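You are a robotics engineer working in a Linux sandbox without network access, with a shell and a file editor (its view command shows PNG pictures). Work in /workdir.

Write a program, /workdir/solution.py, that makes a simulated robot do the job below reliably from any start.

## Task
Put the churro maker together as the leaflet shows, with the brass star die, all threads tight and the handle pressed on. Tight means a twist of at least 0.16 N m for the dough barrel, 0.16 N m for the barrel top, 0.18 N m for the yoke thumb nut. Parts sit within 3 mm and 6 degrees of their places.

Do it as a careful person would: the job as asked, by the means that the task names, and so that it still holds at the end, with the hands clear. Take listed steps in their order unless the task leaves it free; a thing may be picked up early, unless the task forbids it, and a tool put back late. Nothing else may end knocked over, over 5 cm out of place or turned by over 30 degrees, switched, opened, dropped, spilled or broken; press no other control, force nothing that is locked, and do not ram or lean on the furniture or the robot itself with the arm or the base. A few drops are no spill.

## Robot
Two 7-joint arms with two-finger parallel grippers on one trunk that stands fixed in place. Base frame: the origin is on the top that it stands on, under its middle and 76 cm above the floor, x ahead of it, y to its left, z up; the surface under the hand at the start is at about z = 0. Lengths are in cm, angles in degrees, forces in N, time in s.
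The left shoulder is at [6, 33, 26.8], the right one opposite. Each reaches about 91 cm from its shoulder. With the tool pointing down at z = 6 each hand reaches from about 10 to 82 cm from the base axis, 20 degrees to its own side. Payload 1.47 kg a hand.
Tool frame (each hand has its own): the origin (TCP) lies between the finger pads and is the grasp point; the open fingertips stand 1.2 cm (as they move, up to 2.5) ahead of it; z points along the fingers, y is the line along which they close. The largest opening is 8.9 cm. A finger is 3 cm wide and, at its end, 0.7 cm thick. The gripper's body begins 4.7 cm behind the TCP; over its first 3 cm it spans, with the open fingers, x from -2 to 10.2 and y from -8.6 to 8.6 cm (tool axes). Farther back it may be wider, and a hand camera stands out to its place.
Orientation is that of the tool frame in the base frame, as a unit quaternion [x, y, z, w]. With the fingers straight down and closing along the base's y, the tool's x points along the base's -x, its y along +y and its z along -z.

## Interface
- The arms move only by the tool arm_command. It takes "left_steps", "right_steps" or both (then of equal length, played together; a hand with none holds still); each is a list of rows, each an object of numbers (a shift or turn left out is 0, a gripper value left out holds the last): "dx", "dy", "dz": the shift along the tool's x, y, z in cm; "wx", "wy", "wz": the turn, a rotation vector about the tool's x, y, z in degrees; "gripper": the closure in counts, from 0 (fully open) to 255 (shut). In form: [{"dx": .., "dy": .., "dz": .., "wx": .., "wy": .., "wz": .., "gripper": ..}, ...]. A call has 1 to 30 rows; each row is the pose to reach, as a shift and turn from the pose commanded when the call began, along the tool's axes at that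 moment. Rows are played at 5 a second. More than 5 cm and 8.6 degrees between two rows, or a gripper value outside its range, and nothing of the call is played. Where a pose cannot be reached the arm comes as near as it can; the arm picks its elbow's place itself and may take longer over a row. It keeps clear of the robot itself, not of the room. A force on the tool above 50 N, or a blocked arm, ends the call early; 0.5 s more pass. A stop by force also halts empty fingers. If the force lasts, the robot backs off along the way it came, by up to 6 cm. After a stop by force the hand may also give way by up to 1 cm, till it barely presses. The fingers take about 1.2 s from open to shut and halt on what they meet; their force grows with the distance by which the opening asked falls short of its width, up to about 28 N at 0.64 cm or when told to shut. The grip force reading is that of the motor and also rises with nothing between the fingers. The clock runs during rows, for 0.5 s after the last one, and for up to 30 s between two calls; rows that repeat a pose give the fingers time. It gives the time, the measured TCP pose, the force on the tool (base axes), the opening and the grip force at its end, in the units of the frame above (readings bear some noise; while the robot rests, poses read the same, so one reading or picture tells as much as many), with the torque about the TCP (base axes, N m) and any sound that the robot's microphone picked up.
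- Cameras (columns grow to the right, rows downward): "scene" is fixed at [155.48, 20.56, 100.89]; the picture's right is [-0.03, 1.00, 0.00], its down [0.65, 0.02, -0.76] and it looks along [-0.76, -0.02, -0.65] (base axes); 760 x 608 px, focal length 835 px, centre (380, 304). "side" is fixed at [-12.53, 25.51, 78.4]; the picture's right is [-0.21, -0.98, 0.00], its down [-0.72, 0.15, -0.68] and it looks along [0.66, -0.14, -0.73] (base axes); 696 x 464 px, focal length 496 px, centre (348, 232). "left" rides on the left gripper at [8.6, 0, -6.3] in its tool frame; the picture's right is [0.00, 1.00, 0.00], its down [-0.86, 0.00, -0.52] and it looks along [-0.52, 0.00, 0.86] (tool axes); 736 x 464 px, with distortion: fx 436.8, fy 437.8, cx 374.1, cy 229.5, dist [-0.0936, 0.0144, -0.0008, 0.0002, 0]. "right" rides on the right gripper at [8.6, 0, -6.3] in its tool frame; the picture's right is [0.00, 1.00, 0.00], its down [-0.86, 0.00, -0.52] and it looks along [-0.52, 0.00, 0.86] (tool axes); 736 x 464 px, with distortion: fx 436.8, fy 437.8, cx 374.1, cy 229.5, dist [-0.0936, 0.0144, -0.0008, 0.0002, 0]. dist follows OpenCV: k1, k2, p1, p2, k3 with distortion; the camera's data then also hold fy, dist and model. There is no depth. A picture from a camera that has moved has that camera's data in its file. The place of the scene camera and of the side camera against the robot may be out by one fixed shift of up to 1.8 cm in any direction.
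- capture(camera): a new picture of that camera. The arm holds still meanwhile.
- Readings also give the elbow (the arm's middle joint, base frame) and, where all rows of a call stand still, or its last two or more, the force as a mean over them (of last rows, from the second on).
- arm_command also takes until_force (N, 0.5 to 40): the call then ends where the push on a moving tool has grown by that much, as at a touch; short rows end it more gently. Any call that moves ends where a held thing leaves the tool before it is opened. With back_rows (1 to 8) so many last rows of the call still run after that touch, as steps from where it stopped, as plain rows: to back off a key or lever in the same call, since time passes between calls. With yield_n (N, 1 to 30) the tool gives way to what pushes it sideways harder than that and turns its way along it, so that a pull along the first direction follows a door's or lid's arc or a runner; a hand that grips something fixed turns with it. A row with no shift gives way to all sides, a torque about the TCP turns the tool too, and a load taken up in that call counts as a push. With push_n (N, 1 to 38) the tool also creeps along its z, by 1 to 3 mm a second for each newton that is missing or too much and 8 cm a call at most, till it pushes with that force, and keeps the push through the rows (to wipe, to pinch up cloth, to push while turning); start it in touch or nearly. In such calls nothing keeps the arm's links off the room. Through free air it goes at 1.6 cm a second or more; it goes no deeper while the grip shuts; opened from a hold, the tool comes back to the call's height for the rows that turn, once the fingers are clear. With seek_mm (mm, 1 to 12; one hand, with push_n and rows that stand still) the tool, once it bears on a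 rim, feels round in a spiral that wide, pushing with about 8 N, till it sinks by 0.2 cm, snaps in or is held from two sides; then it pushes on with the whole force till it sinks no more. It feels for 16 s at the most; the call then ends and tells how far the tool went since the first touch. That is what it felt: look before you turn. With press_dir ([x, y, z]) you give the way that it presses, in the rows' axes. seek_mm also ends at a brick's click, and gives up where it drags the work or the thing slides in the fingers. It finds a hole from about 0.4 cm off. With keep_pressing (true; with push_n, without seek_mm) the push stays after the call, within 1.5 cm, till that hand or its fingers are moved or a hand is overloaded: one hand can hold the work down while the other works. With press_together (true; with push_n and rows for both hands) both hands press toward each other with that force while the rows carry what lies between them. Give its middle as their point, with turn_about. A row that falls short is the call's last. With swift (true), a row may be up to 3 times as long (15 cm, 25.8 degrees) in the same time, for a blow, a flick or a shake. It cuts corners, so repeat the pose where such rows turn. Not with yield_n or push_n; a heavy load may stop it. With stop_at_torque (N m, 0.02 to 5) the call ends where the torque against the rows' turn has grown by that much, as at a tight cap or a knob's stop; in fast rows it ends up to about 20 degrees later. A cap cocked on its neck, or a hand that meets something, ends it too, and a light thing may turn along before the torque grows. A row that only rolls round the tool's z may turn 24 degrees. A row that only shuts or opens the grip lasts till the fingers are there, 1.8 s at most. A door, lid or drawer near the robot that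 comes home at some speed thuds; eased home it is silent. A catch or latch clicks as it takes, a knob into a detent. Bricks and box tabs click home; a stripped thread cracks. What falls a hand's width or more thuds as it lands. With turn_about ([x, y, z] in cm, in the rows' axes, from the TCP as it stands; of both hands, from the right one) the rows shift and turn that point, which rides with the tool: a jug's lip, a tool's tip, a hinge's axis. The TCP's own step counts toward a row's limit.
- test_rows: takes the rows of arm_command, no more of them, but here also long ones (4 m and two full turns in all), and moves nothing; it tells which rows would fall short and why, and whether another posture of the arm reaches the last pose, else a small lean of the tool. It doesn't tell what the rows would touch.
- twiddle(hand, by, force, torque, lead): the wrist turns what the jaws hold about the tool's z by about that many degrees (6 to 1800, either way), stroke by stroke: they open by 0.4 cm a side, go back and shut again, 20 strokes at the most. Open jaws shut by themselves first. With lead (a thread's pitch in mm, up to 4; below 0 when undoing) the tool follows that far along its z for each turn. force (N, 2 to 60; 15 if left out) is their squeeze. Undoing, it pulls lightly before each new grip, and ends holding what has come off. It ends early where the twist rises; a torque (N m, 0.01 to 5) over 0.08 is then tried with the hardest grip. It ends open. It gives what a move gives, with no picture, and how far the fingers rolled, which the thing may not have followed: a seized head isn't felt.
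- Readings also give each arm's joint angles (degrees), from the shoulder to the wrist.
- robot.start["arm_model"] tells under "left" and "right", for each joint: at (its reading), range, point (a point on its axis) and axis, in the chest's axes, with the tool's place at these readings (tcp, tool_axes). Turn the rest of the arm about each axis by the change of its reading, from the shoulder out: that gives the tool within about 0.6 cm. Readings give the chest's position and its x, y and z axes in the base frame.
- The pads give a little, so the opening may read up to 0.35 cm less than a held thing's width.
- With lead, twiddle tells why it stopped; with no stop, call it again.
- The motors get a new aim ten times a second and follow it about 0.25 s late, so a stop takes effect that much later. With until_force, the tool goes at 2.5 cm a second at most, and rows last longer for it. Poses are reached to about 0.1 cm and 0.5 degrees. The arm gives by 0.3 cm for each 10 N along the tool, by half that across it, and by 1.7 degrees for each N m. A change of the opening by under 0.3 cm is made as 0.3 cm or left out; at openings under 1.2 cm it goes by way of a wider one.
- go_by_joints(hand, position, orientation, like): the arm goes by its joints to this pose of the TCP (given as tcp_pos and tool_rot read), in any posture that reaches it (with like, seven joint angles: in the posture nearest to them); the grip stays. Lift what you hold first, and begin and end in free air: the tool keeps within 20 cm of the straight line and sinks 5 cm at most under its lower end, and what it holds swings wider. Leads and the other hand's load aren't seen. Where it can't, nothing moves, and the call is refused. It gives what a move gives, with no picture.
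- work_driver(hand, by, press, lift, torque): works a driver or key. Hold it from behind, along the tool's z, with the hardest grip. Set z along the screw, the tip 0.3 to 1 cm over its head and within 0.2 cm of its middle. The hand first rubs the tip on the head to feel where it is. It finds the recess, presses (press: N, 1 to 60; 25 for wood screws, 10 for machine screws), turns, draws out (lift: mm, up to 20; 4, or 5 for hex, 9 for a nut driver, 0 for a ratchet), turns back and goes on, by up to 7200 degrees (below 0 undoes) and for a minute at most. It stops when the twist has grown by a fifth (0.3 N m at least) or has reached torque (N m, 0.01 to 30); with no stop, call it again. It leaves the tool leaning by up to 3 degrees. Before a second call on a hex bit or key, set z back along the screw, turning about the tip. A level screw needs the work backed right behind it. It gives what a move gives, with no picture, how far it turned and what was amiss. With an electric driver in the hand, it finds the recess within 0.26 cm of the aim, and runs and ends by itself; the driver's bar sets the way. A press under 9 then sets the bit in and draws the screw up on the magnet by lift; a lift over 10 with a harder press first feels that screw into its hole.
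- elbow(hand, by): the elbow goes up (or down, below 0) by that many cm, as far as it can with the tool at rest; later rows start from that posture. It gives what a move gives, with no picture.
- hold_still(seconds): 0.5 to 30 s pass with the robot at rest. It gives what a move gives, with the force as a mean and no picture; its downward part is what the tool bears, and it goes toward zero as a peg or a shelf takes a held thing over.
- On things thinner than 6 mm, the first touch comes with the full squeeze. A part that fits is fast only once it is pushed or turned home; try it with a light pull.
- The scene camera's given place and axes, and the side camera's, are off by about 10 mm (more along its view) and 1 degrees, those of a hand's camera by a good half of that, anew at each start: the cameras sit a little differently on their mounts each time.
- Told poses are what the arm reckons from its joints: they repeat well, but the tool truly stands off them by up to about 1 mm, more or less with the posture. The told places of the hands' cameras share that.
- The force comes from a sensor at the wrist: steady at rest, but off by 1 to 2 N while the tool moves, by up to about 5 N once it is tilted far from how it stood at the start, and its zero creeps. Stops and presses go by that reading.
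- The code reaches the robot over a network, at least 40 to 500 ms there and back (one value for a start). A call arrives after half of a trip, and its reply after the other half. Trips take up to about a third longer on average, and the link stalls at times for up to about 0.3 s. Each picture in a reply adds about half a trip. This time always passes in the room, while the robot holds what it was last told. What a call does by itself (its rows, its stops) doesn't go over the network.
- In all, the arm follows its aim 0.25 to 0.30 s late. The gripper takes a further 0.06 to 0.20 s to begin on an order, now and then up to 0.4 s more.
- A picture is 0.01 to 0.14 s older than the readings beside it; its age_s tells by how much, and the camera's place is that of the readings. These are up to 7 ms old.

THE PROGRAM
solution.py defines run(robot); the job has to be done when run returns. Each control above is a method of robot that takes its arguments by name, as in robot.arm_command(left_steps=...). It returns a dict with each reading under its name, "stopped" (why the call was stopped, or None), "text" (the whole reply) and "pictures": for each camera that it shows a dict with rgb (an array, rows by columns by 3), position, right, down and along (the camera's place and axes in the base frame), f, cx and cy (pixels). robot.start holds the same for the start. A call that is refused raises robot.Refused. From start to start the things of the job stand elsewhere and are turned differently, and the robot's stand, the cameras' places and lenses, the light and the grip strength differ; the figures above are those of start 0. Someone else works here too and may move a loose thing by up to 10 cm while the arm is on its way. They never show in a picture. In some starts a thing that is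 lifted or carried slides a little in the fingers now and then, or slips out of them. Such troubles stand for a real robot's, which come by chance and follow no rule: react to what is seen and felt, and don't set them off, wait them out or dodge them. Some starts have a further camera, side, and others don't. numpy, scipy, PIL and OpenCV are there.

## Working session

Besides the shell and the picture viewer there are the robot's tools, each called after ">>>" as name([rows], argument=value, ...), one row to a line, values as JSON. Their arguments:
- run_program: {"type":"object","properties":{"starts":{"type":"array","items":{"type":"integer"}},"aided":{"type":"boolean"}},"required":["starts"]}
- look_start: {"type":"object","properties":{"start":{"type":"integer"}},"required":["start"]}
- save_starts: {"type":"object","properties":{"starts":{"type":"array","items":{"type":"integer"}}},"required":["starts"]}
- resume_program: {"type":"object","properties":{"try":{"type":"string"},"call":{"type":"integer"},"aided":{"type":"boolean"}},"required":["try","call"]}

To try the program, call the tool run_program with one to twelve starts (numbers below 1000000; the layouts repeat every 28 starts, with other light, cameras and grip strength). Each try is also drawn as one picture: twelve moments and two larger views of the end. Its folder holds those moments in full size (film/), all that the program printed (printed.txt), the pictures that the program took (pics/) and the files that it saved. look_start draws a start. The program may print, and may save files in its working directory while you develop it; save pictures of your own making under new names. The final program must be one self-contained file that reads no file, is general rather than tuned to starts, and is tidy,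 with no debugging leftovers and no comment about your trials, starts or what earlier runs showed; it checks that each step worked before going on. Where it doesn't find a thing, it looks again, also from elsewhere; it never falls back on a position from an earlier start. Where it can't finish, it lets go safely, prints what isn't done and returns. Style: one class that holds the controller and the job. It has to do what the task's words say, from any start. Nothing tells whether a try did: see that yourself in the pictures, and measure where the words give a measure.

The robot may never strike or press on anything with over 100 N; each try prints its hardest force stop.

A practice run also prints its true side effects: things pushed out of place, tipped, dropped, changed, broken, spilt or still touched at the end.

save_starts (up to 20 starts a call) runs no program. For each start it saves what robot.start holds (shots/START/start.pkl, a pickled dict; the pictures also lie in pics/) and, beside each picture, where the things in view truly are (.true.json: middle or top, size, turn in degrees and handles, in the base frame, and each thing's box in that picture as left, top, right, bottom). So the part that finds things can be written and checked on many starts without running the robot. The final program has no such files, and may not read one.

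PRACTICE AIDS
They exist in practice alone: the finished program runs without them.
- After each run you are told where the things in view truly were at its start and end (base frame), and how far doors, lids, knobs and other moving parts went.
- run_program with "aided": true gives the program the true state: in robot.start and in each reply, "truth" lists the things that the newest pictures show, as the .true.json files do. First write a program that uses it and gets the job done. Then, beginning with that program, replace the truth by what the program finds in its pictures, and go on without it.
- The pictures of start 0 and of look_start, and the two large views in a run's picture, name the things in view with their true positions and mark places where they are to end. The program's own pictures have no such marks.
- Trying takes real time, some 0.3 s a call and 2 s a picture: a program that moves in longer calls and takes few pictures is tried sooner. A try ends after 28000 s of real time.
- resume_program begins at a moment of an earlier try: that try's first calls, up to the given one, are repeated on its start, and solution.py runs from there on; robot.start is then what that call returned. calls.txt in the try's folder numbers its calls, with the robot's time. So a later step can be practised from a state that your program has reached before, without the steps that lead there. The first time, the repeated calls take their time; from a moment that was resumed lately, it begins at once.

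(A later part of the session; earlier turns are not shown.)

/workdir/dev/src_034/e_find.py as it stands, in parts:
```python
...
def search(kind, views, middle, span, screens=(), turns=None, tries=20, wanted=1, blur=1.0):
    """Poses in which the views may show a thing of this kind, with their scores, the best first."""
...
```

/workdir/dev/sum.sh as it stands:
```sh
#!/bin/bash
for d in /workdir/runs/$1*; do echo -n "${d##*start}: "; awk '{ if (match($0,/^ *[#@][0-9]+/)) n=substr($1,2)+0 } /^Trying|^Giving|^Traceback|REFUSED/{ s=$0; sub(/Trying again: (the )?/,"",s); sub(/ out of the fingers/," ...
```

View /workdir/runs/034_start338/film.png

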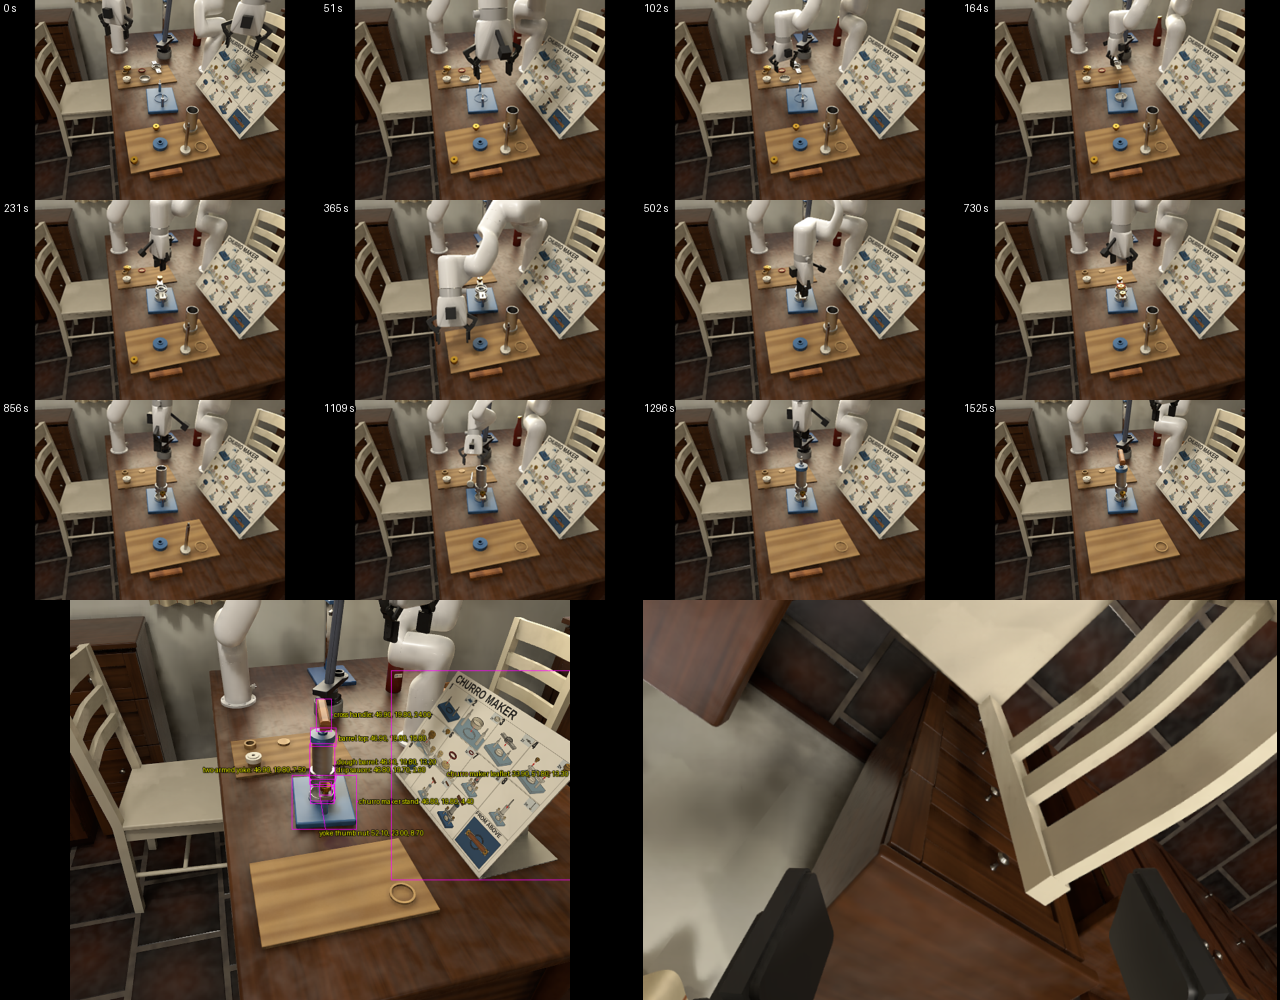

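>>> run_program(starts=[432,433,434,435,436,437,441,442,444,445,446,447])

```text
start 432: the program ran to its end; ended at 1382 s after 713 calls; force stops 0; side effects: cp lid on the floor; picture: runs/035_start432/film.png
truly, at the start (base frame, cm): churro maker stand middle [46.1, -11.8, 4.4], turned 66.0 degrees; drip saucer middle [44.5, -30.8, 1.7], turned 77.0 degrees; two-armed yoke middle [35.1, -33.8, 1.8], turned 77.0 degrees; star die middle [37.1, -48.4, 1.6], turned -24.0 degrees; die gasket middle [42.3, -40.5, 1.9], turned 77.0 degrees; dough plunger middle [59.5, 27.8, 7.3], turned -128.0 degrees; yoke thumb nut middle [39.1, 20.5, 2.0], turned 129.0 degrees; yoke thumb nut middle [66.5, 9.9, 2.0], turned 162.0 degrees; dough barrel middle [43.2, 13.1, 6.4], turned 77.0 degrees; barrel top middle [57.2, 17.2, 2.0], turned 167.0 degrees; cross handle middle [51.1, 31.8, 1.6], turned -111.0 degrees; churro maker leaflet middle [20.1, 5.5, 13.3], turned 78.0 degrees; churro die board middle [42.5, -35.4, 1.2], turned 77.0 degrees; churro barrel board middle [54.0, 15.3, 0.7], turned 77.0 degrees; plain die middle [54.3, -33.0, 2.6], turned 77.0 degrees
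truly, at the end (base frame, cm): churro maker stand middle [46.0, -11.8, 4.4], turned 65.0 degrees; drip saucer middle [46.1, -11.8, 2.6], turned 83.0 degrees; two-armed yoke middle [46.0, -11.7, 7.5], turned 65.0 degrees; star die middle [46.0, -11.7, 7.7], turned -109.0 degrees; die gasket middle [46.0, -11.7, 9.3], turned 125.0 degrees; dough plunger middle [45.9, -11.8, 16.8], turned -139.0 degrees; yoke thumb nut middle [48.6, -6.2, 8.7], turned 144.0 degrees; yoke thumb nut middle [43.4, -17.4, 8.7], turned 178.0 degrees; dough barrel middle [46.0, -11.7, 13.2], turned 31.0 degrees; barrel top middle [56.7, -74.9, -74.9], turned 67.0 degrees; cross handle middle [51.1, 31.8, 1.6], turned -111.0 degrees; capper bell middle [4.4, -81.1, 26.5], slid to -0.0 (shut 0.0, open 2.0); crown capper middle [4.0, -82.6, 18.5], turned 167.0 degrees; churro maker leaflet middle [20.1, 5.5, 13.3], turned 78.0 degrees
truly, parts that move: capper bell slides from 0 (shut) to 20 (open) mm: -0 at the start, -0 to -0 on the way, -0 at the end; capper lever turns from -80 (shut) to 20 (open) degrees: -80 at the start, -80 to -80 on the way, -80 at the end
Giving up: the barrel top isn't found. Not fitted: barrel top, handle.
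END sim 1381 real 1779 cpu 132 calls 713

start 433: the program ran to its end; ended at 1114 s after 617 calls; force stops 0; side effects: none; picture: runs/035_start433/film.png
truly, at the start (base frame, cm): churro maker stand middle [41.5, 32.1, 4.4], turned 18.0 degrees; drip saucer middle [33.3, 13.9, 1.7], turned 54.0 degrees; two-armed yoke middle [16.4, 15.6, 1.8], turned 2.0 degrees; star die middle [29.5, -3.1, 1.6], turned -86.0 degrees; die gasket middle [27.4, 5.9, 1.9], turned 54.0 degrees; dough plunger middle [54.1, 63.4, 8.2], turned 54.0 degrees; yoke thumb nut middle [62.6, 44.5, 2.0], turned 97.0 degrees; yoke thumb nut middle [72.0, 54.7, 2.0], turned 3.0 degrees; dough barrel middle [49.3, 55.2, 6.4], turned 54.0 degrees; barrel top middle [69.6, 41.9, 2.0], turned 147.0 degrees; cross handle middle [66.0, 62.7, 1.8], turned -67.0 degrees; plain die middle [41.3, 8.0, 2.6], turned 54.0 degrees; churro maker leaflet middle [23.0, 59.3, 13.3], turned 58.0 degrees; churro die board middle [29.5, 10.5, 1.2], turned 54.0 degrees; churro barrel board middle [60.0, 52.9, 0.7], turned 54.0 degrees
truly, at the end (base frame, cm): churro maker stand middle [41.4, 32.1, 4.4], turned 18.0 degrees; drip saucer middle [41.5, 32.1, 2.6], turned 73.0 degrees; two-armed yoke middle [41.4, 32.1, 7.5], turned 17.0 degrees; star die middle [41.5, 32.1, 7.7], turned -53.0 degrees; die gasket middle [41.6, 32.1, 9.2], turned 102.0 degrees; dough plunger middle [41.4, 32.1, 16.8], turned 178.0 degrees; yoke thumb nut middle [35.5, 30.2, 8.7], turned 154.0 degrees; yoke thumb nut middle [47.3, 34.0, 8.7], turned 93.0 degrees; dough barrel middle [41.4, 32.1, 13.2], turned -128.0 degrees; barrel top middle [41.4, 32.1, 18.9], turned -18.0 degrees; cross handle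 middle [41.4, 32.1, 24.0], turned -162.0 degrees; churro maker leaflet middle [23.0, 59.3, 13.3], turned 58.0 degrees; plain die middle [41.3, 8.1, 2.6], turned 54.0 degrees
END sim 1114 real 1616 cpu 87 calls 617

start 434: the program ran to its end; ended at 1441 s after 639 calls; force stops 0; side effects: none; picture: runs/035_start434/film.png
truly, at the start (base frame, cm): churro maker stand middle [46.9, 23.8, 4.4], turned 58.0 degrees; drip saucer middle [35.1, 7.1, 1.7], turned 48.0 degrees; two-armed yoke middle [17.7, 8.2, 1.8], turned 28.0 degrees; star die middle [24.7, -6.5, 1.6], turned -173.0 degrees; die gasket middle [28.4, -0.4, 1.9], turned 48.0 degrees; dough plunger middle [68.4, 42.0, 8.2], turned 106.0 degrees; yoke thumb nut middle [67.2, 34.3, 2.0], turned -69.0 degrees; yoke thumb nut middle [80.3, 35.6, 2.0], turned 19.0 degrees; dough barrel middle [56.6, 45.0, 3.6], turned 25.0 degrees; barrel top middle [78.6, 52.9, 1.1], turned 9.0 degrees; cross handle middle [66.7, 59.0, 1.7], turned -2.0 degrees; churro maker leaflet middle [29.6, 53.0, 13.3], turned 47.0 degrees; plain die middle [42.5, 0.4, 2.6], turned 48.0 degrees; churro die board middle [31.0, 4.0, 1.2], turned 48.0 degrees; churro barrel board middle [65.6, 42.8, 0.7], turned 48.0 degrees
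truly, at the end (base frame, cm): churro maker stand middle [47.0, 23.8, 4.4], turned 58.0 degrees; drip saucer middle [47.0, 23.8, 2.6], turned -134.0 degrees; two-armed yoke middle [47.0, 23.8, 7.5], turned -122.0 degrees; star die middle [47.1, 23.8, 7.7], turned -134.0 degrees; die gasket middle [47.1, 23.8, 9.2], turned 85.0 degrees; dough plunger middle [47.0, 23.8, 16.8], turned -121.0 degrees; yoke thumb nut middle [43.7, 18.6, 8.7], turned 133.0 degrees; yoke thumb nut middle [50.3, 29.0, 8.7], turned 13.0 degrees; dough barrel middle [47.0, 23.8, 13.2], turned -59.0 degrees; barrel top middle [47.0, 23.8, 18.8], turned -17.0 degrees; cross handle middle [47.0, 23.8, 24.0], turned -122.0 degrees; churro maker leaflet middle [29.6, 53.0, 13.3], turned 47.0 degrees
END sim 1440 real 1974 cpu 130 calls 639

start 435: the program ran to its end; ended at 1087 s after 605 calls; force stops 0; side effects: none; picture: runs/035_start435/film.png
truly, at the start (base frame, cm): churro maker stand middle [46.5, 28.1, 4.4], turned 60.0 degrees; drip saucer middle [34.7, 9.9, 1.7], turned 49.0 degrees; two-armed yoke middle [19.2, 18.3, 1.8], turned 78.0 degrees; star die middle [26.1, -7.2, 1.6], turned 58.0 degrees; die gasket middle [28.2, 2.3, 1.9], turned 49.0 degrees; dough plunger middle [65.0, 63.8, 7.3], turned 20.0 degrees; yoke thumb nut middle [65.0, 33.2, 2.0], turned 169.0 degrees; yoke thumb nut middle [79.3, 41.0, 2.0], turned -111.0 degrees; dough barrel middle [55.8, 51.7, 3.8], turned 48.0 degrees; barrel top middle [62.6, 46.0, 2.0], turned 170.0 degrees; cross handle middle [71.2, 47.8, 2.0], turned 139.0 degrees; churro maker leaflet middle [27.0, 57.4, 13.3], turned 49.0 degrees; plain die middle [42.3, 3.4, 2.6], turned 49.0 degrees; churro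 die board middle [30.7, 6.7, 1.2], turned 49.0 degrees; churro barrel board middle [64.5, 46.2, 0.7], turned 49.0 degrees
truly, at the end (base frame, cm): churro maker stand middle [46.4, 28.1, 4.4], turned 60.0 degrees; drip saucer middle [46.5, 28.0, 2.6], turned -70.0 degrees; two-armed yoke middle [46.5, 28.1, 7.5], turned 59.0 degrees; star die middle [46.6, 28.1, 7.7], turned 111.0 degrees; die gasket middle [46.6, 28.0, 9.2], turned 88.0 degrees; dough plunger middle [46.5, 28.2, 16.8], turned -72.0 degrees; yoke thumb nut middle [43.3, 22.7, 8.7], turned 104.0 degrees; yoke thumb nut middle [49.6, 33.4, 8.7], turned -132.0 degrees; dough barrel middle [46.5, 28.1, 13.2], turned 74.0 degrees; barrel top middle [46.5, 28.1, 18.9], turned 151.0 degrees; cross handle middle [46.5, 28.2, 24.0], turned 58.0 degrees; churro maker leaflet middle [27.0, 57.4, 13.3], turned 49.0 degrees
Trying again: the star die isn't where it was.
END sim 1087 real 1540 cpu 108 calls 605

start 436: the program ran to its end; ended at 1843 s after 840 calls; force stops 0; side effects: none; picture: runs/035_start436/film.png
truly, at the start (base frame, cm): churro maker stand middle [54.9, 0.3, 4.4], turned 58.0 degrees; drip saucer middle [36.9, -12.1, 1.7], turned 48.0 degrees; two-armed yoke middle [24.3, -25.7, 0.9], turned -43.0 degrees; star die middle [35.5, -23.5, 2.5], turned 38.0 degrees; die gasket middle [30.1, -19.5, 1.9], turned 48.0 degrees; dough plunger middle [86.5, 32.7, 1.1], turned -10.0 degrees; yoke thumb nut middle [81.6, 12.1, 1.1], turned -129.0 degrees; yoke thumb nut middle [71.4, 41.7, 1.1], turned -1.0 degrees; dough barrel middle [57.1, 28.9, 3.6], turned 31.0 degrees; barrel top middle [74.0, 12.6, 2.0], turned 40.0 degrees; cross handle middle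 [67.9, 18.6, 2.0], turned -109.0 degrees; churro maker leaflet middle [31.5, 33.4, 13.3], turned 45.0 degrees; plain die middle [44.3, -18.8, 2.6], turned 48.0 degrees; churro barrel board middle [67.8, 23.3, 0.7], turned 48.0 degrees; churro die board middle [32.8, -15.1, 1.2], turned 48.0 degrees
truly, at the end (base frame, cm): churro maker stand middle [54.9, 0.3, 4.4], turned 58.0 degrees; drip saucer middle [54.9, 0.4, 2.6], turned 119.0 degrees; two-armed yoke middle [54.9, 0.3, 7.5], turned 58.0 degrees; star die middle [54.9, 0.3, 7.7], turned 32.0 degrees; die gasket middle [54.9, 0.2, 9.2], turned 92.0 degrees; dough plunger middle [54.9, 0.3, 16.8], turned -71.0 degrees; yoke thumb nut middle [51.5, -4.9, 8.7], turned 12.0 degrees; yoke thumb nut middle [58.2, 5.6, 8.7], turned 123.0 degrees; dough barrel middle [54.9, 0.3, 13.2], turned -134.0 degrees; barrel top middle [54.9, 0.3, 18.8], turned 40.0 degrees; cross handle middle [54.9, 0.3, 24.0], turned -122.0 degrees; churro maker leaflet middle [31.6, 33.3, 13.3], turned 46.0 degrees
END sim 1843 real 2432 cpu 197 calls 840

start 437: the program ran to its end; ended at 1311 s after 664 calls; force stops 0; side effects: none; picture: runs/035_start437/film.png
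truly, at the start (base frame, cm): churro maker stand middle [51.4, 12.1, 4.4], turned 35.0 degrees; drip saucer middle [34.4, 3.5, 1.7], turned 39.0 degrees; two-armed yoke middle [20.4, 5.7, 1.8], turned -130.0 degrees; star die middle [33.8, -13.7, 2.5], turned -142.0 degrees; die gasket middle [26.6, -2.7, 1.9], turned 39.0 degrees; dough plunger middle [65.4, 32.6, 8.2], turned 133.0 degrees; yoke thumb nut middle [73.7, 19.6, 2.0], turned 107.0 degrees; yoke thumb nut middle [75.1, 48.4, 1.2], turned 126.0 degrees; dough barrel middle [79.1, 34.8, 3.5], turned 42.0 degrees; barrel top middle [82.8, 26.6, 2.0], turned 59.0 degrees; cross handle middle [76.1, 41.4, 2.0], turned -156.0 degrees; plain die middle [40.7, -4.3, 2.6], turned 39.0 degrees; churro maker leaflet middle [35.4, 48.9, 13.3], turned 40.0 degrees; churro die board middle [29.9, 1.2, 1.2], turned 39.0 degrees
truly, at the end (base frame, cm): churro maker stand middle [51.3, 12.2, 4.4], turned 35.0 degrees; drip saucer middle [51.3, 12.2, 2.6], turned 74.0 degrees; two-armed yoke middle [51.4, 12.2, 7.5], turned -145.0 degrees; star die middle [51.4, 12.1, 7.7], turned -98.0 degrees; die gasket middle [51.4, 12.1, 9.2], turned 63.0 degrees; dough plunger middle [51.4, 12.2, 16.8], turned 138.0 degrees; yoke thumb nut middle [46.2, 8.6, 8.7], turned -162.0 degrees; yoke thumb nut middle [56.4, 15.7, 8.7], turned -43.0 degrees; dough barrel middle [51.4, 12.2, 13.2], turned -57.0 degrees; barrel top middle [51.4, 12.2, 18.8], turned 44.0 degrees; cross handle middle [51.4, 12.2, 24.0], turned -145.0 degrees; churro maker leaflet middle [35.4, 48.9, 13.3], turned 40.0 degrees
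Trying again: the fingers didn't get the drip saucer.
END sim 1310 real 1880 cpu 177 calls 664

start 441: the program ran to its end; ended at 1338 s after 709 calls; force stops 0; side effects: none; picture: runs/035_start441/film.png
truly, at the start (base frame, cm): churro maker stand middle [45.2, 32.5, 4.4], turned 64.0 degrees; drip saucer middle [34.5, 13.2, 1.7], turned 54.0 degrees; two-armed yoke middle [20.5, 0.7, 0.9], turned -35.0 degrees; star die middle [17.5, 19.5, 2.5], turned 19.0 degrees; die gasket middle [28.6, 5.2, 1.9], turned 54.0 degrees; dough plunger middle [59.8, 63.6, 8.2], turned 59.0 degrees; yoke thumb nut middle [72.8, 37.8, 1.1], turned 106.0 degrees; yoke thumb nut middle [78.6, 44.2, 1.2], turned 55.0 degrees; dough barrel middle [47.1, 56.8, 3.6], turned 175.0 degrees; barrel top middle [78.1, 55.5, 1.5], turned -165.0 degrees; cross handle middle [63.8, 52.6, 2.0], turned -98.0 degrees; churro maker leaflet middle [24.9, 57.1, 13.3], turned 57.0 degrees; plain die middle [42.6, 7.3, 2.6], turned 54.0 degrees; churro barrel board middle [61.5, 51.7, 0.7], turned 54.0 degrees; churro die board middle [30.8, 9.8, 1.2], turned 54.0 degrees
truly, at the end (base frame, cm): churro maker stand middle [45.1, 32.5, 4.4], turned 64.0 degrees; drip saucer middle [45.1, 32.5, 2.6], turned -152.0 degrees; two-armed yoke middle [45.1, 32.4, 7.5], turned -116.0 degrees; star die middle [45.2, 32.4, 7.7], turned 68.0 degrees; die gasket middle [45.1, 32.5, 9.2], turned 98.0 degrees; dough plunger middle [45.1, 32.4, 16.8], turned 123.0 degrees; yoke thumb nut middle [42.4, 26.9, 8.7], turned -46.0 degrees; yoke thumb nut middle [47.8, 38.1, 8.7], turned 107.0 degrees; dough barrel middle [45.1, 32.4, 13.2], turned -52.0 degrees; barrel top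 middle [45.1, 32.4, 18.8], turned 173.0 degrees; cross handle middle [45.1, 32.4, 24.0], turned 64.0 degrees; churro maker leaflet middle [24.9, 57.1, 13.3], turned 57.0 degrees
Trying again: the barrel top isn't where it was.
END sim 1338 real 1952 cpu 142 calls 709

start 442: the program ran to its end; ended at 1537 s after 701 calls; force stops 0; side effects: none; picture: runs/035_start442/film.png
truly, at the start (base frame, cm): churro maker stand middle [49.3, -9.6, 4.4], turned 95.0 degrees; drip saucer middle [44.8, -28.4, 1.7], turned 79.0 degrees; two-armed yoke middle [35.5, -31.7, 1.8], turned 79.0 degrees; star die middle [25.2, -27.4, 1.6], turned 62.0 degrees; die gasket middle [42.9, -38.2, 1.9], turned 79.0 degrees; dough plunger middle [54.8, 21.1, 8.2], turned -162.0 degrees; yoke thumb nut middle [39.8, 32.6, 1.1], turned 148.0 degrees; yoke thumb nut middle [59.5, 12.0, 2.0], turned 173.0 degrees; dough barrel middle [43.2, 16.4, 3.6], turned 4.0 degrees; barrel top middle [61.3, 27.6, 1.7], turned 72.0 degrees; cross handle middle [69.9, 13.5, 1.7], turned -91.0 degrees; plain die middle [54.6, -30.3, 2.6], turned 79.0 degrees; churro die board middle [42.9, -33.1, 1.2], turned 79.0 degrees; churro maker leaflet middle [18.2, 7.0, 13.3], turned 78.0 degrees
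truly, at the end (base frame, cm): churro maker stand middle [49.3, -9.6, 4.4], turned 95.0 degrees; drip saucer middle [49.3, -9.6, 2.6], turned 100.0 degrees; two-armed yoke middle [49.3, -9.7, 7.5], turned 95.0 degrees; star die middle [49.3, -9.6, 7.7], turned 55.0 degrees; die gasket middle [49.3, -9.6, 9.2], turned 97.0 degrees; dough plunger middle [49.4, -9.7, 16.8], turned -97.0 degrees; yoke thumb nut middle [48.8, -3.4, 8.7], turned -10.0 degrees; yoke thumb nut middle [49.8, -15.8, 8.7], turned -128.0 degrees; dough barrel middle [49.3, -9.7, 13.2], turned 48.0 degrees; barrel top middle [49.3, -9.7, 18.8], turned 80.0 degrees; cross handle middle [49.4, -9.7, 24.0], turned 95.0 degrees; capper bell middle [6.2, -79.9, 26.5], slid to -0.0 (shut 0.0, open 2.0); crown capper middle [5.9, -81.4, 18.5], turned 169.0 degrees; churro maker leaflet middle [18.2, 7.0, 13.3], turned 78.0 degrees; unsealed sauce bottle middle [-10.4, -60.4, 10.7], turned 169.0 degrees
truly, parts that move: capper bell slides from 0 (shut) to 20 (open) mm: -0 at the start, -0 to -0 on the way, -0 at the end
END sim 1536 real 2179 cpu 276 calls 701

start 444: the program ran to its end; ended at 1190 s after 642 calls; force stops 0; side effects: none; picture: runs/035_start444/film.png
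truly, at the start (base frame, cm): churro maker stand middle [51.3, 31.1, 4.4], turned 64.0 degrees; drip saucer middle [35.5, 15.0, 1.7], turned 56.0 degrees; two-armed yoke middle [19.2, 8.3, 1.8], turned -153.0 degrees; star die middle [31.2, -2.7, 1.6], turned -153.0 degrees; die gasket middle [29.8, 6.8, 1.9], turned 56.0 degrees; dough plunger middle [64.4, 77.0, 1.0], turned -17.0 degrees; yoke thumb nut middle [59.9, 43.6, 2.0], turned -138.0 degrees; yoke thumb nut middle [70.0, 62.7, 1.1], turned -61.0 degrees; dough barrel middle [48.4, 58.4, 3.6], turned -98.0 degrees; barrel top middle [61.2, 52.9, 2.0], turned 128.0 degrees; cross handle middle [67.5, 56.7, 2.0], turned 146.0 degrees; churro maker leaflet middle [24.0, 58.5, 13.3], turned 50.0 degrees; plain die middle [43.7, 9.4, 2.6], turned 56.0 degrees; churro die board middle [31.8, 11.5, 1.2], turned 56.0 degrees
truly, at the end (base frame, cm): churro maker stand middle [51.3, 31.0, 4.4], turned 64.0 degrees; drip saucer middle [51.2, 31.1, 2.6], turned 30.0 degrees; two-armed yoke middle [51.3, 31.0, 7.5], turned 63.0 degrees; star die middle [51.3, 31.1, 7.7], turned -150.0 degrees; die gasket middle [51.3, 31.1, 9.2], turned 95.0 degrees; dough plunger middle [51.3, 31.0, 16.8], turned 53.0 degrees; yoke thumb nut middle [48.5, 25.5, 8.7], turned 152.0 degrees; yoke thumb nut middle [54.0, 36.6, 8.7], turned -35.0 degrees; dough barrel middle [51.3, 31.0, 13.2], turned -126.0 degrees; barrel top middle [51.3, 31.0, 18.9], turned 69.0 degrees; cross handle middle [51.3, 31.0, 24.0], turned 64.0 degrees; churro maker leaflet middle [24.0, 58.5, 13.3], turned 50.0 degrees; plain die middle [43.7, 9.4, 2.6], turned 56.0 degrees
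END sim 1190 real 1748 cpu 155 calls 642

start 445: the program ran to its end; ended at 1371 s after 724 calls; force stops 0; side effects: none; picture: runs/035_start445/film.png
truly, at the start (base frame, cm): churro maker stand middle [52.0, 0.2, 4.4], turned 77.0 degrees; drip saucer middle [50.9, -19.0, 1.7], turned 77.0 degrees; two-armed yoke middle [33.4, -23.5, 1.8], turned 127.0 degrees; star die middle [61.0, -28.5, 2.5], turned 175.0 degrees; die gasket middle [48.6, -28.7, 1.9], turned 77.0 degrees; dough plunger middle [74.1, 37.9, 7.3], turned -22.0 degrees; yoke thumb nut middle [73.3, 18.2, 2.0], turned -155.0 degrees; yoke thumb nut middle [50.8, 38.6, 2.0], turned -131.0 degrees; dough barrel middle [57.5, 29.6, 3.6], turned -3.0 degrees; barrel top middle [60.5, 41.1, 1.1], turned 160.0 degrees; cross handle middle [70.0, 29.1, 2.0], turned -21.0 degrees; churro maker leaflet middle [22.1, 17.1, 13.3], turned 81.0 degrees; churro die board middle [48.8, -23.6, 1.2], turned 77.0 degrees; plain die middle [60.6, -21.2, 2.6], turned 77.0 degrees; churro barrel board middle [60.4, 27.1, 0.7], turned 77.0 degrees
truly, at the end (base frame, cm): churro maker stand middle [52.0, 0.2, 4.4], turned 77.0 degrees; drip saucer middle [51.9, 0.3, 2.6], turned 49.0 degrees; two-armed yoke middle [52.0, 0.2, 7.5], turned 76.0 degrees; star die middle [52.0, 0.2, 7.7], turned 115.0 degrees; die gasket middle [52.0, 0.2, 9.2], turned 94.0 degrees; dough plunger middle [52.0, 0.2, 16.8], turned -49.0 degrees; yoke thumb nut middle [50.6, -5.8, 8.7], turned 169.0 degrees; yoke thumb nut middle [53.4, 6.3, 8.7], turned 118.0 degrees; dough barrel middle [52.0, 0.2, 13.2], turned -97.0 degrees; barrel top middle [52.0, 0.2, 18.8], turned 138.0 degrees; cross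 handle middle [52.0, 0.2, 24.0], turned -103.0 degrees; capper bell middle [10.6, -69.2, 26.5], slid to -0.0 (shut 0.0, open 2.0); crown capper middle [10.3, -70.7, 18.5], turned 167.0 degrees; churro maker leaflet middle [22.1, 17.1, 13.3], turned 81.0 degrees; unsealed sauce bottle middle [-5.3, -49.2, 10.7], turned 167.0 degrees
truly, parts that move: capper bell slides from 0 (shut) to 20 (open) mm: -0 at the start, -0 to -0 on the way, -0 at the end
END sim 1371 real 1994 cpu 172 calls 724

start 446: the program ran to its end; ended at 1236 s after 656 calls; force stops 0; side effects: none; picture: runs/035_start446/film.png
truly, at the start (base frame, cm): churro maker stand middle [49.9, 7.4, 4.4], turned 59.0 degrees; drip saucer middle [41.1, -13.4, 1.7], turned 57.0 degrees; two-armed yoke middle [23.8, -16.8, 1.8], turned -97.0 degrees; star die middle [48.3, -27.2, 2.5], turned 0.0 degrees; die gasket middle [35.6, -21.8, 1.9], turned 57.0 degrees; dough plunger middle [69.6, 43.6, 7.3], turned 119.0 degrees; yoke thumb nut middle [73.8, 11.4, 2.0], turned 44.0 degrees; yoke thumb nut middle [79.1, 17.9, 2.0], turned -164.0 degrees; dough barrel middle [52.4, 30.3, 3.5], turned 125.0 degrees; barrel top middle [69.2, 23.8, 2.0], turned 145.0 degrees; cross handle middle [65.6, 36.2, 2.0], turned -54.0 degrees; churro die board middle [37.5, -17.1, 1.2], turned 57.0 degrees; plain die middle [49.5, -18.9, 2.6], turned 57.0 degrees; churro maker leaflet middle [26.5, 32.4, 13.3], turned 58.0 degrees
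truly, at the end (base frame, cm): churro maker stand middle [49.9, 7.4, 4.4], turned 58.0 degrees; drip saucer middle [49.9, 7.4, 2.6], turned 41.0 degrees; two-armed yoke middle [49.8, 7.4, 7.5], turned -122.0 degrees; star die middle [49.8, 7.3, 7.7], turned 27.0 degrees; die gasket middle [49.8, 7.4, 9.2], turned 83.0 degrees; dough plunger middle [49.8, 7.4, 16.8], turned 42.0 degrees; yoke thumb nut middle [46.6, 2.1, 8.7], turned 27.0 degrees; yoke thumb nut middle [53.1, 12.7, 8.7], turned -177.0 degrees; dough barrel middle [49.8, 7.4, 13.2], turned -34.0 degrees; barrel top middle [49.8, 7.4, 18.9], turned -88.0 degrees; cross handle middle [49.8, 7.4, 24.0], turned 58.0 degrees; churro maker leaflet middle [26.5, 32.4, 13.3], turned 58.0 degrees
END sim 1236 real 1753 cpu 132 calls 656

start 447: the program ran to its end; ended at 1414 s after 782 calls; force stops 0; side effects: none; picture: runs/035_start447/film.png
truly, at the start (base frame, cm): churro maker stand middle [46.7, 34.8, 4.4], turned 52.0 degrees; drip saucer middle [35.5, 20.4, 1.7], turned 54.0 degrees; two-armed yoke middle [23.4, 1.4, 0.9], turned 158.0 degrees; star die middle [45.4, 5.2, 1.6], turned 161.0 degrees; die gasket middle [29.6, 12.3, 1.9], turned 54.0 degrees; dough plunger middle [82.6, 69.0, 1.0], turned -2.0 degrees; yoke thumb nut middle [68.7, 45.8, 2.0], turned 60.0 degrees; yoke thumb nut middle [64.9, 57.2, 2.0], turned 2.0 degrees; dough barrel middle [54.9, 63.8, 3.6], turned -5.0 degrees; barrel top middle [58.6, 74.6, 1.9], turned 159.0 degrees; cross handle middle [71.3, 65.4, 1.9], turned -126.0 degrees; churro maker leaflet middle [23.3, 66.7, 13.3], turned 55.0 degrees; plain die middle [43.6, 14.5, 2.6], turned 54.0 degrees; churro die board middle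 [31.7, 17.0, 1.2], turned 54.0 degrees; churro barrel board middle [62.3, 59.0, 0.7], turned 54.0 degrees
truly, at the end (base frame, cm): churro maker stand middle [46.7, 34.8, 4.4], turned 52.0 degrees; drip saucer middle [46.7, 34.7, 2.6], turned 76.0 degrees; two-armed yoke middle [46.8, 34.8, 7.5], turned -129.0 degrees; star die middle [46.8, 34.7, 7.7], turned -162.0 degrees; die gasket middle [46.8, 34.8, 9.2], turned 117.0 degrees; dough plunger middle [46.8, 34.8, 16.8], turned 2.0 degrees; yoke thumb nut middle [42.9, 29.9, 8.7], turned 13.0 degrees; yoke thumb nut middle [50.6, 39.6, 8.7], turned -113.0 degrees; dough barrel middle [46.8, 34.8, 13.2], turned 1.0 degrees; barrel top middle [46.8, 34.8, 18.9], turned 119.0 degrees; cross handle middle [46.8, 34.8, 24.0], turned -128.0 degrees; plain die middle [43.6, 14.5, 2.6], turned 54.0 degrees; churro die board middle [31.7, 17.0, 1.2], turned 54.0 degrees
Trying again: the plunger slipped out of the fingers.
END sim 1414 real 2008 cpu 180 calls 782
```

```bash
cd /workdir; dev/sum.sh 035 | sed 's/ *#[0-9]* REFUSED go_by_joints it found no way there; nothing m/ REF/g'
```

```text
432: (101 thud) 101 yoke slipped. (561 thud,) 561 barrel top slipped. (562 thud,) 569 LOST 629 LOST 648 LOST 655 LOST 675 LOST 710 LOST 710 Giving up: the barrel top isn't found.  
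433: 572 down (606 snap) 609 press 
434: 402 down 423 down (629 snap) 631 press 
435: 276 star die isn't where it was. 387 down (595 snap) 597 press 
436: 116 down 180 REF 188 down 319 REF 517 REF 525 down 634 REF 642 down 663 down 718 down (830 snap) 832 press 
437: 54 fingers didn't get the drip saucer. 218 down 239 down 429 down 450 down (654 snap) 656 press 
441: 97 down 227 down 248 down 446 down 555 barrel top isn't where it was. 577 down (698 snap) 701 press 
442: 320 REF 327 down 439 down 634 down 649 REF 656 down (691 snap) 693 press 
444: 390 down 474 down 495 down (632 snap) 634 press 
445: 472 down 493 down (714 snap) 716 press 
446: 235 REF 423 down (646 snap) 648 press 
447: 178 thumb nut isn't where it was. 280 thumb nut slipped. 484 down 573 down 593 down (608 thud) 608 plunger slipped. 630 down (772 snap) 774 press 
```

```bash
cd /workdir; sed -n '/^@54[0-9] /,/^@569 /p' runs/035_start432/log.txt | grep -v "capture\|hol r" | cut -c1-210 | head -40
```

```text
@546 t1061 inspect: =0.61 plunger at[ 45.89 -11.78  16.8 ] tilt0.0 rel[-0.08  0.03  9.5 ] [0.72 0.19 0.13 0.21 0.1  0.62 0.61]
@546 t1061 do_step:  [0.62 0.78 0.76 0.84 0.6  0.78 0.8  0.69 0.74 0.72 0.19 0.13]
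The plunger is in place.
@546 t1061 plan: left cost0.16 lean0/1 g[-0.    0.    2.53] seat []
  #547 arm l t1065 p[45.96,-11.75,35.2] q[46,29,4,58,-2,94,-114] F[-0.9,0.7,0.4] Tz0.0 w8.88/0.1 
  #548 go_ l t1067 p[57.14,17.33,13.93] q[17,18,0,109,0,53,-115] F[-0.3,0.8,0.5] Tz0.01 w8.88/0.1 
  #550 go_ l t1070 p[57.16,17.26,13.94] q[17,18,0,109,0,53,0] F[-0.4,1.0,0.6] Tz0.0 w8.88/0.1 
  #552 go_ l t1074 p[57.11,17.27,13.99] q[18,18,0,110,0,53,115] F[-0.3,0.5,0.3] Tz0.0 w8.88/0.1 
@553 t1074 inspect: =0.83 barrel top at[57.19 17.21  2.02] tilt0.0 [0.68 0.83 0.83 0.49]
@553 t1074 plan: left cost0.13 lean0/0 g[-0.    0.    2.35] seat []
  #554 go_ l t1079 p[57.15,17.23,8.78] q[16,23,1,112,0,46,47] F[-0.1,1.1,0.6] Tz0.0 w8.88/0.0 
  #556 arm l t1081 p[57.17,17.18,7.77] q[17,24,1,112,-1,44,48] F[-0.4,0.8,0.5] Tz0.0 w6.81/0.0 
  #557 arm l t1084 p[57.2,17.17,3.17] q[16,29,1,113,0,38,48] F[-0.1,0.8,0.0] Tz0.0 w6.81/0.1 
@557 t1084 reach_for: barrel top at[57.16 17.18  2.02] tilt0.0 [0.81]
  #558 arm l t1086 p[57.22,17.17,3.27] q[16,29,1,113,0,38,48] F[0.2,0.8,0.5] Tz0.01 w5.59/25.8 
  #559 arm l t1088 p[57.2,17.11,5.75] q[16,26,1,113,0,41,48] F[-0.3,0.5,-0.4] Tz-0.01 w5.59/25.6 
  #560 go_ l t1089 p[57.18,17.15,29.75] q[16,11,1,92,0,77,47] F[-0.5,0.7,-0.3] Tz-0.01 w5.59/25.8 
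  #561 go_ l t1091 p[46.68,-10.65,29.75] q[47,25,0,72,0,83,53] F[-1.1,0.2,0.5] Tz-0.01 w4.59/0.0 stopped (left hand): the held th heard: thud, thud
Trying again: the barrel top slipped out of the fingers.
  #562 arm l t1093 p[46.91,-10.43,29.82] q[47,25,0,72,0,83,53] F[-0.4,0.9,0.3] Tz0.0 w6.81/0.1  heard: thud, thud
@562 t1093 recover:  []
  #563 arm l t1094 p[46.91,-10.43,29.81] q[47,25,0,72,0,83,53] F[-0.6,0.8,0.4] Tz0.0 w8.88/0.0 
  #564 go_ l t1096 p[46.58,-10.6,36.04] q[48,28,-2,57,1,94,115] F[-0.4,0.4,0.1] Tz0.01 w8.88/0.1 
  #566 go_ l t1100 p[46.62,-10.56,35.96] q[44,28,4,57,-2,95,1] F[-0.6,0.9,0.6] Tz0.0 w8.88/0.1 
  #568 go_ l t1104 p[46.63,-10.57,35.97] q[44,28,6,57,-3,95,-114] F[-0.1,1.0,0.6] Tz0.0 w8.88/0.1 
@569 t1104 inspect: =0.28 barrel top at[ 46.63 -10.6   24.  ] tilt0.5 rel[ 1.31 -0.13 22.9 ] LOST [0.71 0.16 0.11 0.06 0.2  0.28]
```

```bash
cd /workdir && python3 - <<'EOF'
import glob,re
for f in sorted(glob.glob('runs/02[5-9]*/log.txt')+glob.glob('runs/03*/log.txt')):
    L=open(f).read().split('\n')
    for i,l in enumerate(L):
        if 'slipped out' in l:
            M=[x for x in L[:i] if re.match(r'  #\d+ (arm|go_|elb) ',x)]
            k=len(M)-1
            while k>0 and not (float(re.search(r' w[0-9.]+/([0-9.]+)',M[k-1]).group(1))<5): k-=1
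            P=lambda s:[round(float(v)) for v in re.search(r' p\[([^]]*)\]',s).group(1).split(',')]
            T=lambda s:int(re.search(r' t(\d+)',s).group(1))
            print(f[5:8],f[14:17],l[18:-28].ljust(11),'dt',T(M[-1])-T(M[k]),' '.join(s.split()[1][0]+str(P(s)).replace(' ','') for s in M[k:][-4:]),'THUD'*('thud' in M[-1]))
EOF
```

```text
025 225 gasket      dt 2 a[34,17,5] a[34,17,7] 
025 244 thumb nut   dt 3 a[73,30,5] a[73,30,7] g[74,30,10] 
025 249 gasket      dt 14 g[54,1,17] g[54,7,15] g[53,1,13] a[53,2,13] 
025 249 barrel      dt 0 a[50,26,8] 
026 268 yoke        dt 2 a[18,-22,3] a[18,-22,5] 
026 274 yoke        dt 5 a[36,-32,3] a[36,-32,6] g[35,-32,16] g[45,-20,14] THUD
026 274 thumb nut   dt 2 a[59,12,5] a[59,12,7] 
026 274 barrel      dt 5 a[43,14,5] a[43,14,7] g[43,14,14] g[44,14,14] THUD
026 274 plunger     dt 3 a[34,-13,13] a[34,-13,16] g[35,-14,29] 
026 277 barrel      dt 4 a[38,6,8] a[38,6,10] g[38,6,20] 
026 278 gasket      dt 3 a[38,-22,5] a[38,-22,7] g[37,-22,17] 
026 296 yoke        dt 11 g[31,-3,9] g[31,-2,6] a[31,-2,6] a[31,-2,5] 
029 325 gasket      dt 2 a[28,-1,5] a[28,-1,7] 
029 325 handle      dt 7 a[76,41,4] a[76,41,6] g[74,41,23] g[66,22,28] THUD
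029 325 handle      dt 6 a[67,21,4] a[67,21,6] g[67,21,30] g[64,19,30] THUD
029 328 yoke        dt 1 a[18,12,3] a[18,12,6] 
029 328 gasket      dt 1 a[32,-3,4] a[32,-3,6] 
029 328 gasket      dt 1 a[32,-3,4] a[32,-3,5] 
029 328 handle      dt 2 a[29,13,4] a[29,13,6] 
029 329 barrel top  dt 4 a[63,33,2] a[63,33,5] g[65,33,24] THUD
029 331 handle      dt 4 a[44,52,3] a[44,52,5] g[46,54,18] 
029 334 star die    dt 3 a[48,-27,6] a[48,-27,8] 
029 334 barrel      dt 4 a[26,-15,9] a[26,-15,11] g[42,-5,21] 
034 338 star die    dt 4 a[30,-10,6] a[30,-10,8] g[37,-4,11] 
034 338 plunger     dt 3 a[71,41,14] a[71,41,16] g[72,41,26] 
034 338 plunger     dt 6 a[34,4,14] a[34,4,16] g[34,4,37] g[43,13,35] THUD
034 338 plunger     dt 5 a[26,8,14] a[26,8,16] g[26,8,37] THUD
034 338 handle      dt 3 a[29,8,4] a[29,8,6] g[31,5,18] 
034 340 thumb nut   dt 4 a[62,42,5] a[62,42,7] g[62,42,10] g[52,32,14] 
034 341 thumb nut   dt 3 a[64,70,4] a[64,70,6] g[64,70,19] 
034 341 thumb nut   dt 3 a[62,68,4] a[62,68,6] g[63,68,19] 
034 342 thumb nut   dt 5 a[57,53,5] a[57,53,7] g[57,53,14] g[45,34,14] 
034 347 thumb nut   dt 4 a[69,33,5] a[69,33,7] g[69,33,10] 
034 347 star die    dt 4 a[34,-6,6] a[34,-6,8] g[34,-6,18] THUD
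034 347 star die    dt 15 g[51,26,17] g[54,21,15] g[51,26,17] g[51,26,14] 
035 432 yoke        dt 5 a[35,-34,3] a[35,-34,6] g[35,-34,16] g[44,-20,14] THUD
035 432 barrel top  dt 5 a[57,17,3] a[57,17,6] g[57,17,30] g[47,-11,30] THUD
035 447 thumb nut   dt 3 a[65,57,5] a[65,57,7] g[65,57,10] 
035 447 plunger     dt 5 a[47,54,13] a[47,54,15] g[47,54,36] g[48,50,36] THUD
```

```bash
cd /workdir && cat dev/build.sh && dev/build.sh && wc -l solution.py && python3 -c "import ast,sys; ast.parse(open('solution.py').read()); print('ok')" && grep -n -E "truth|open\(|pickle|imwrite|\.save\(|dev/|start [0-9]" solution.py | head -20; diff -r src dev/src_034 && echo same
```

```text
#!/bin/bash
# build.sh [extra dev files...] -> solution.py ; always also writes dev/sol.py (pure program, importable)
cd /workdir; cat src/[a-z]_*.py > dev/sol.py; cat dev/sol.py "$@" > solution.py; python3 -c "import ast;ast.parse(open('solution.py').read())"; wc -l solution.py
1846 solution.py
1846 solution.py
ok
same
```

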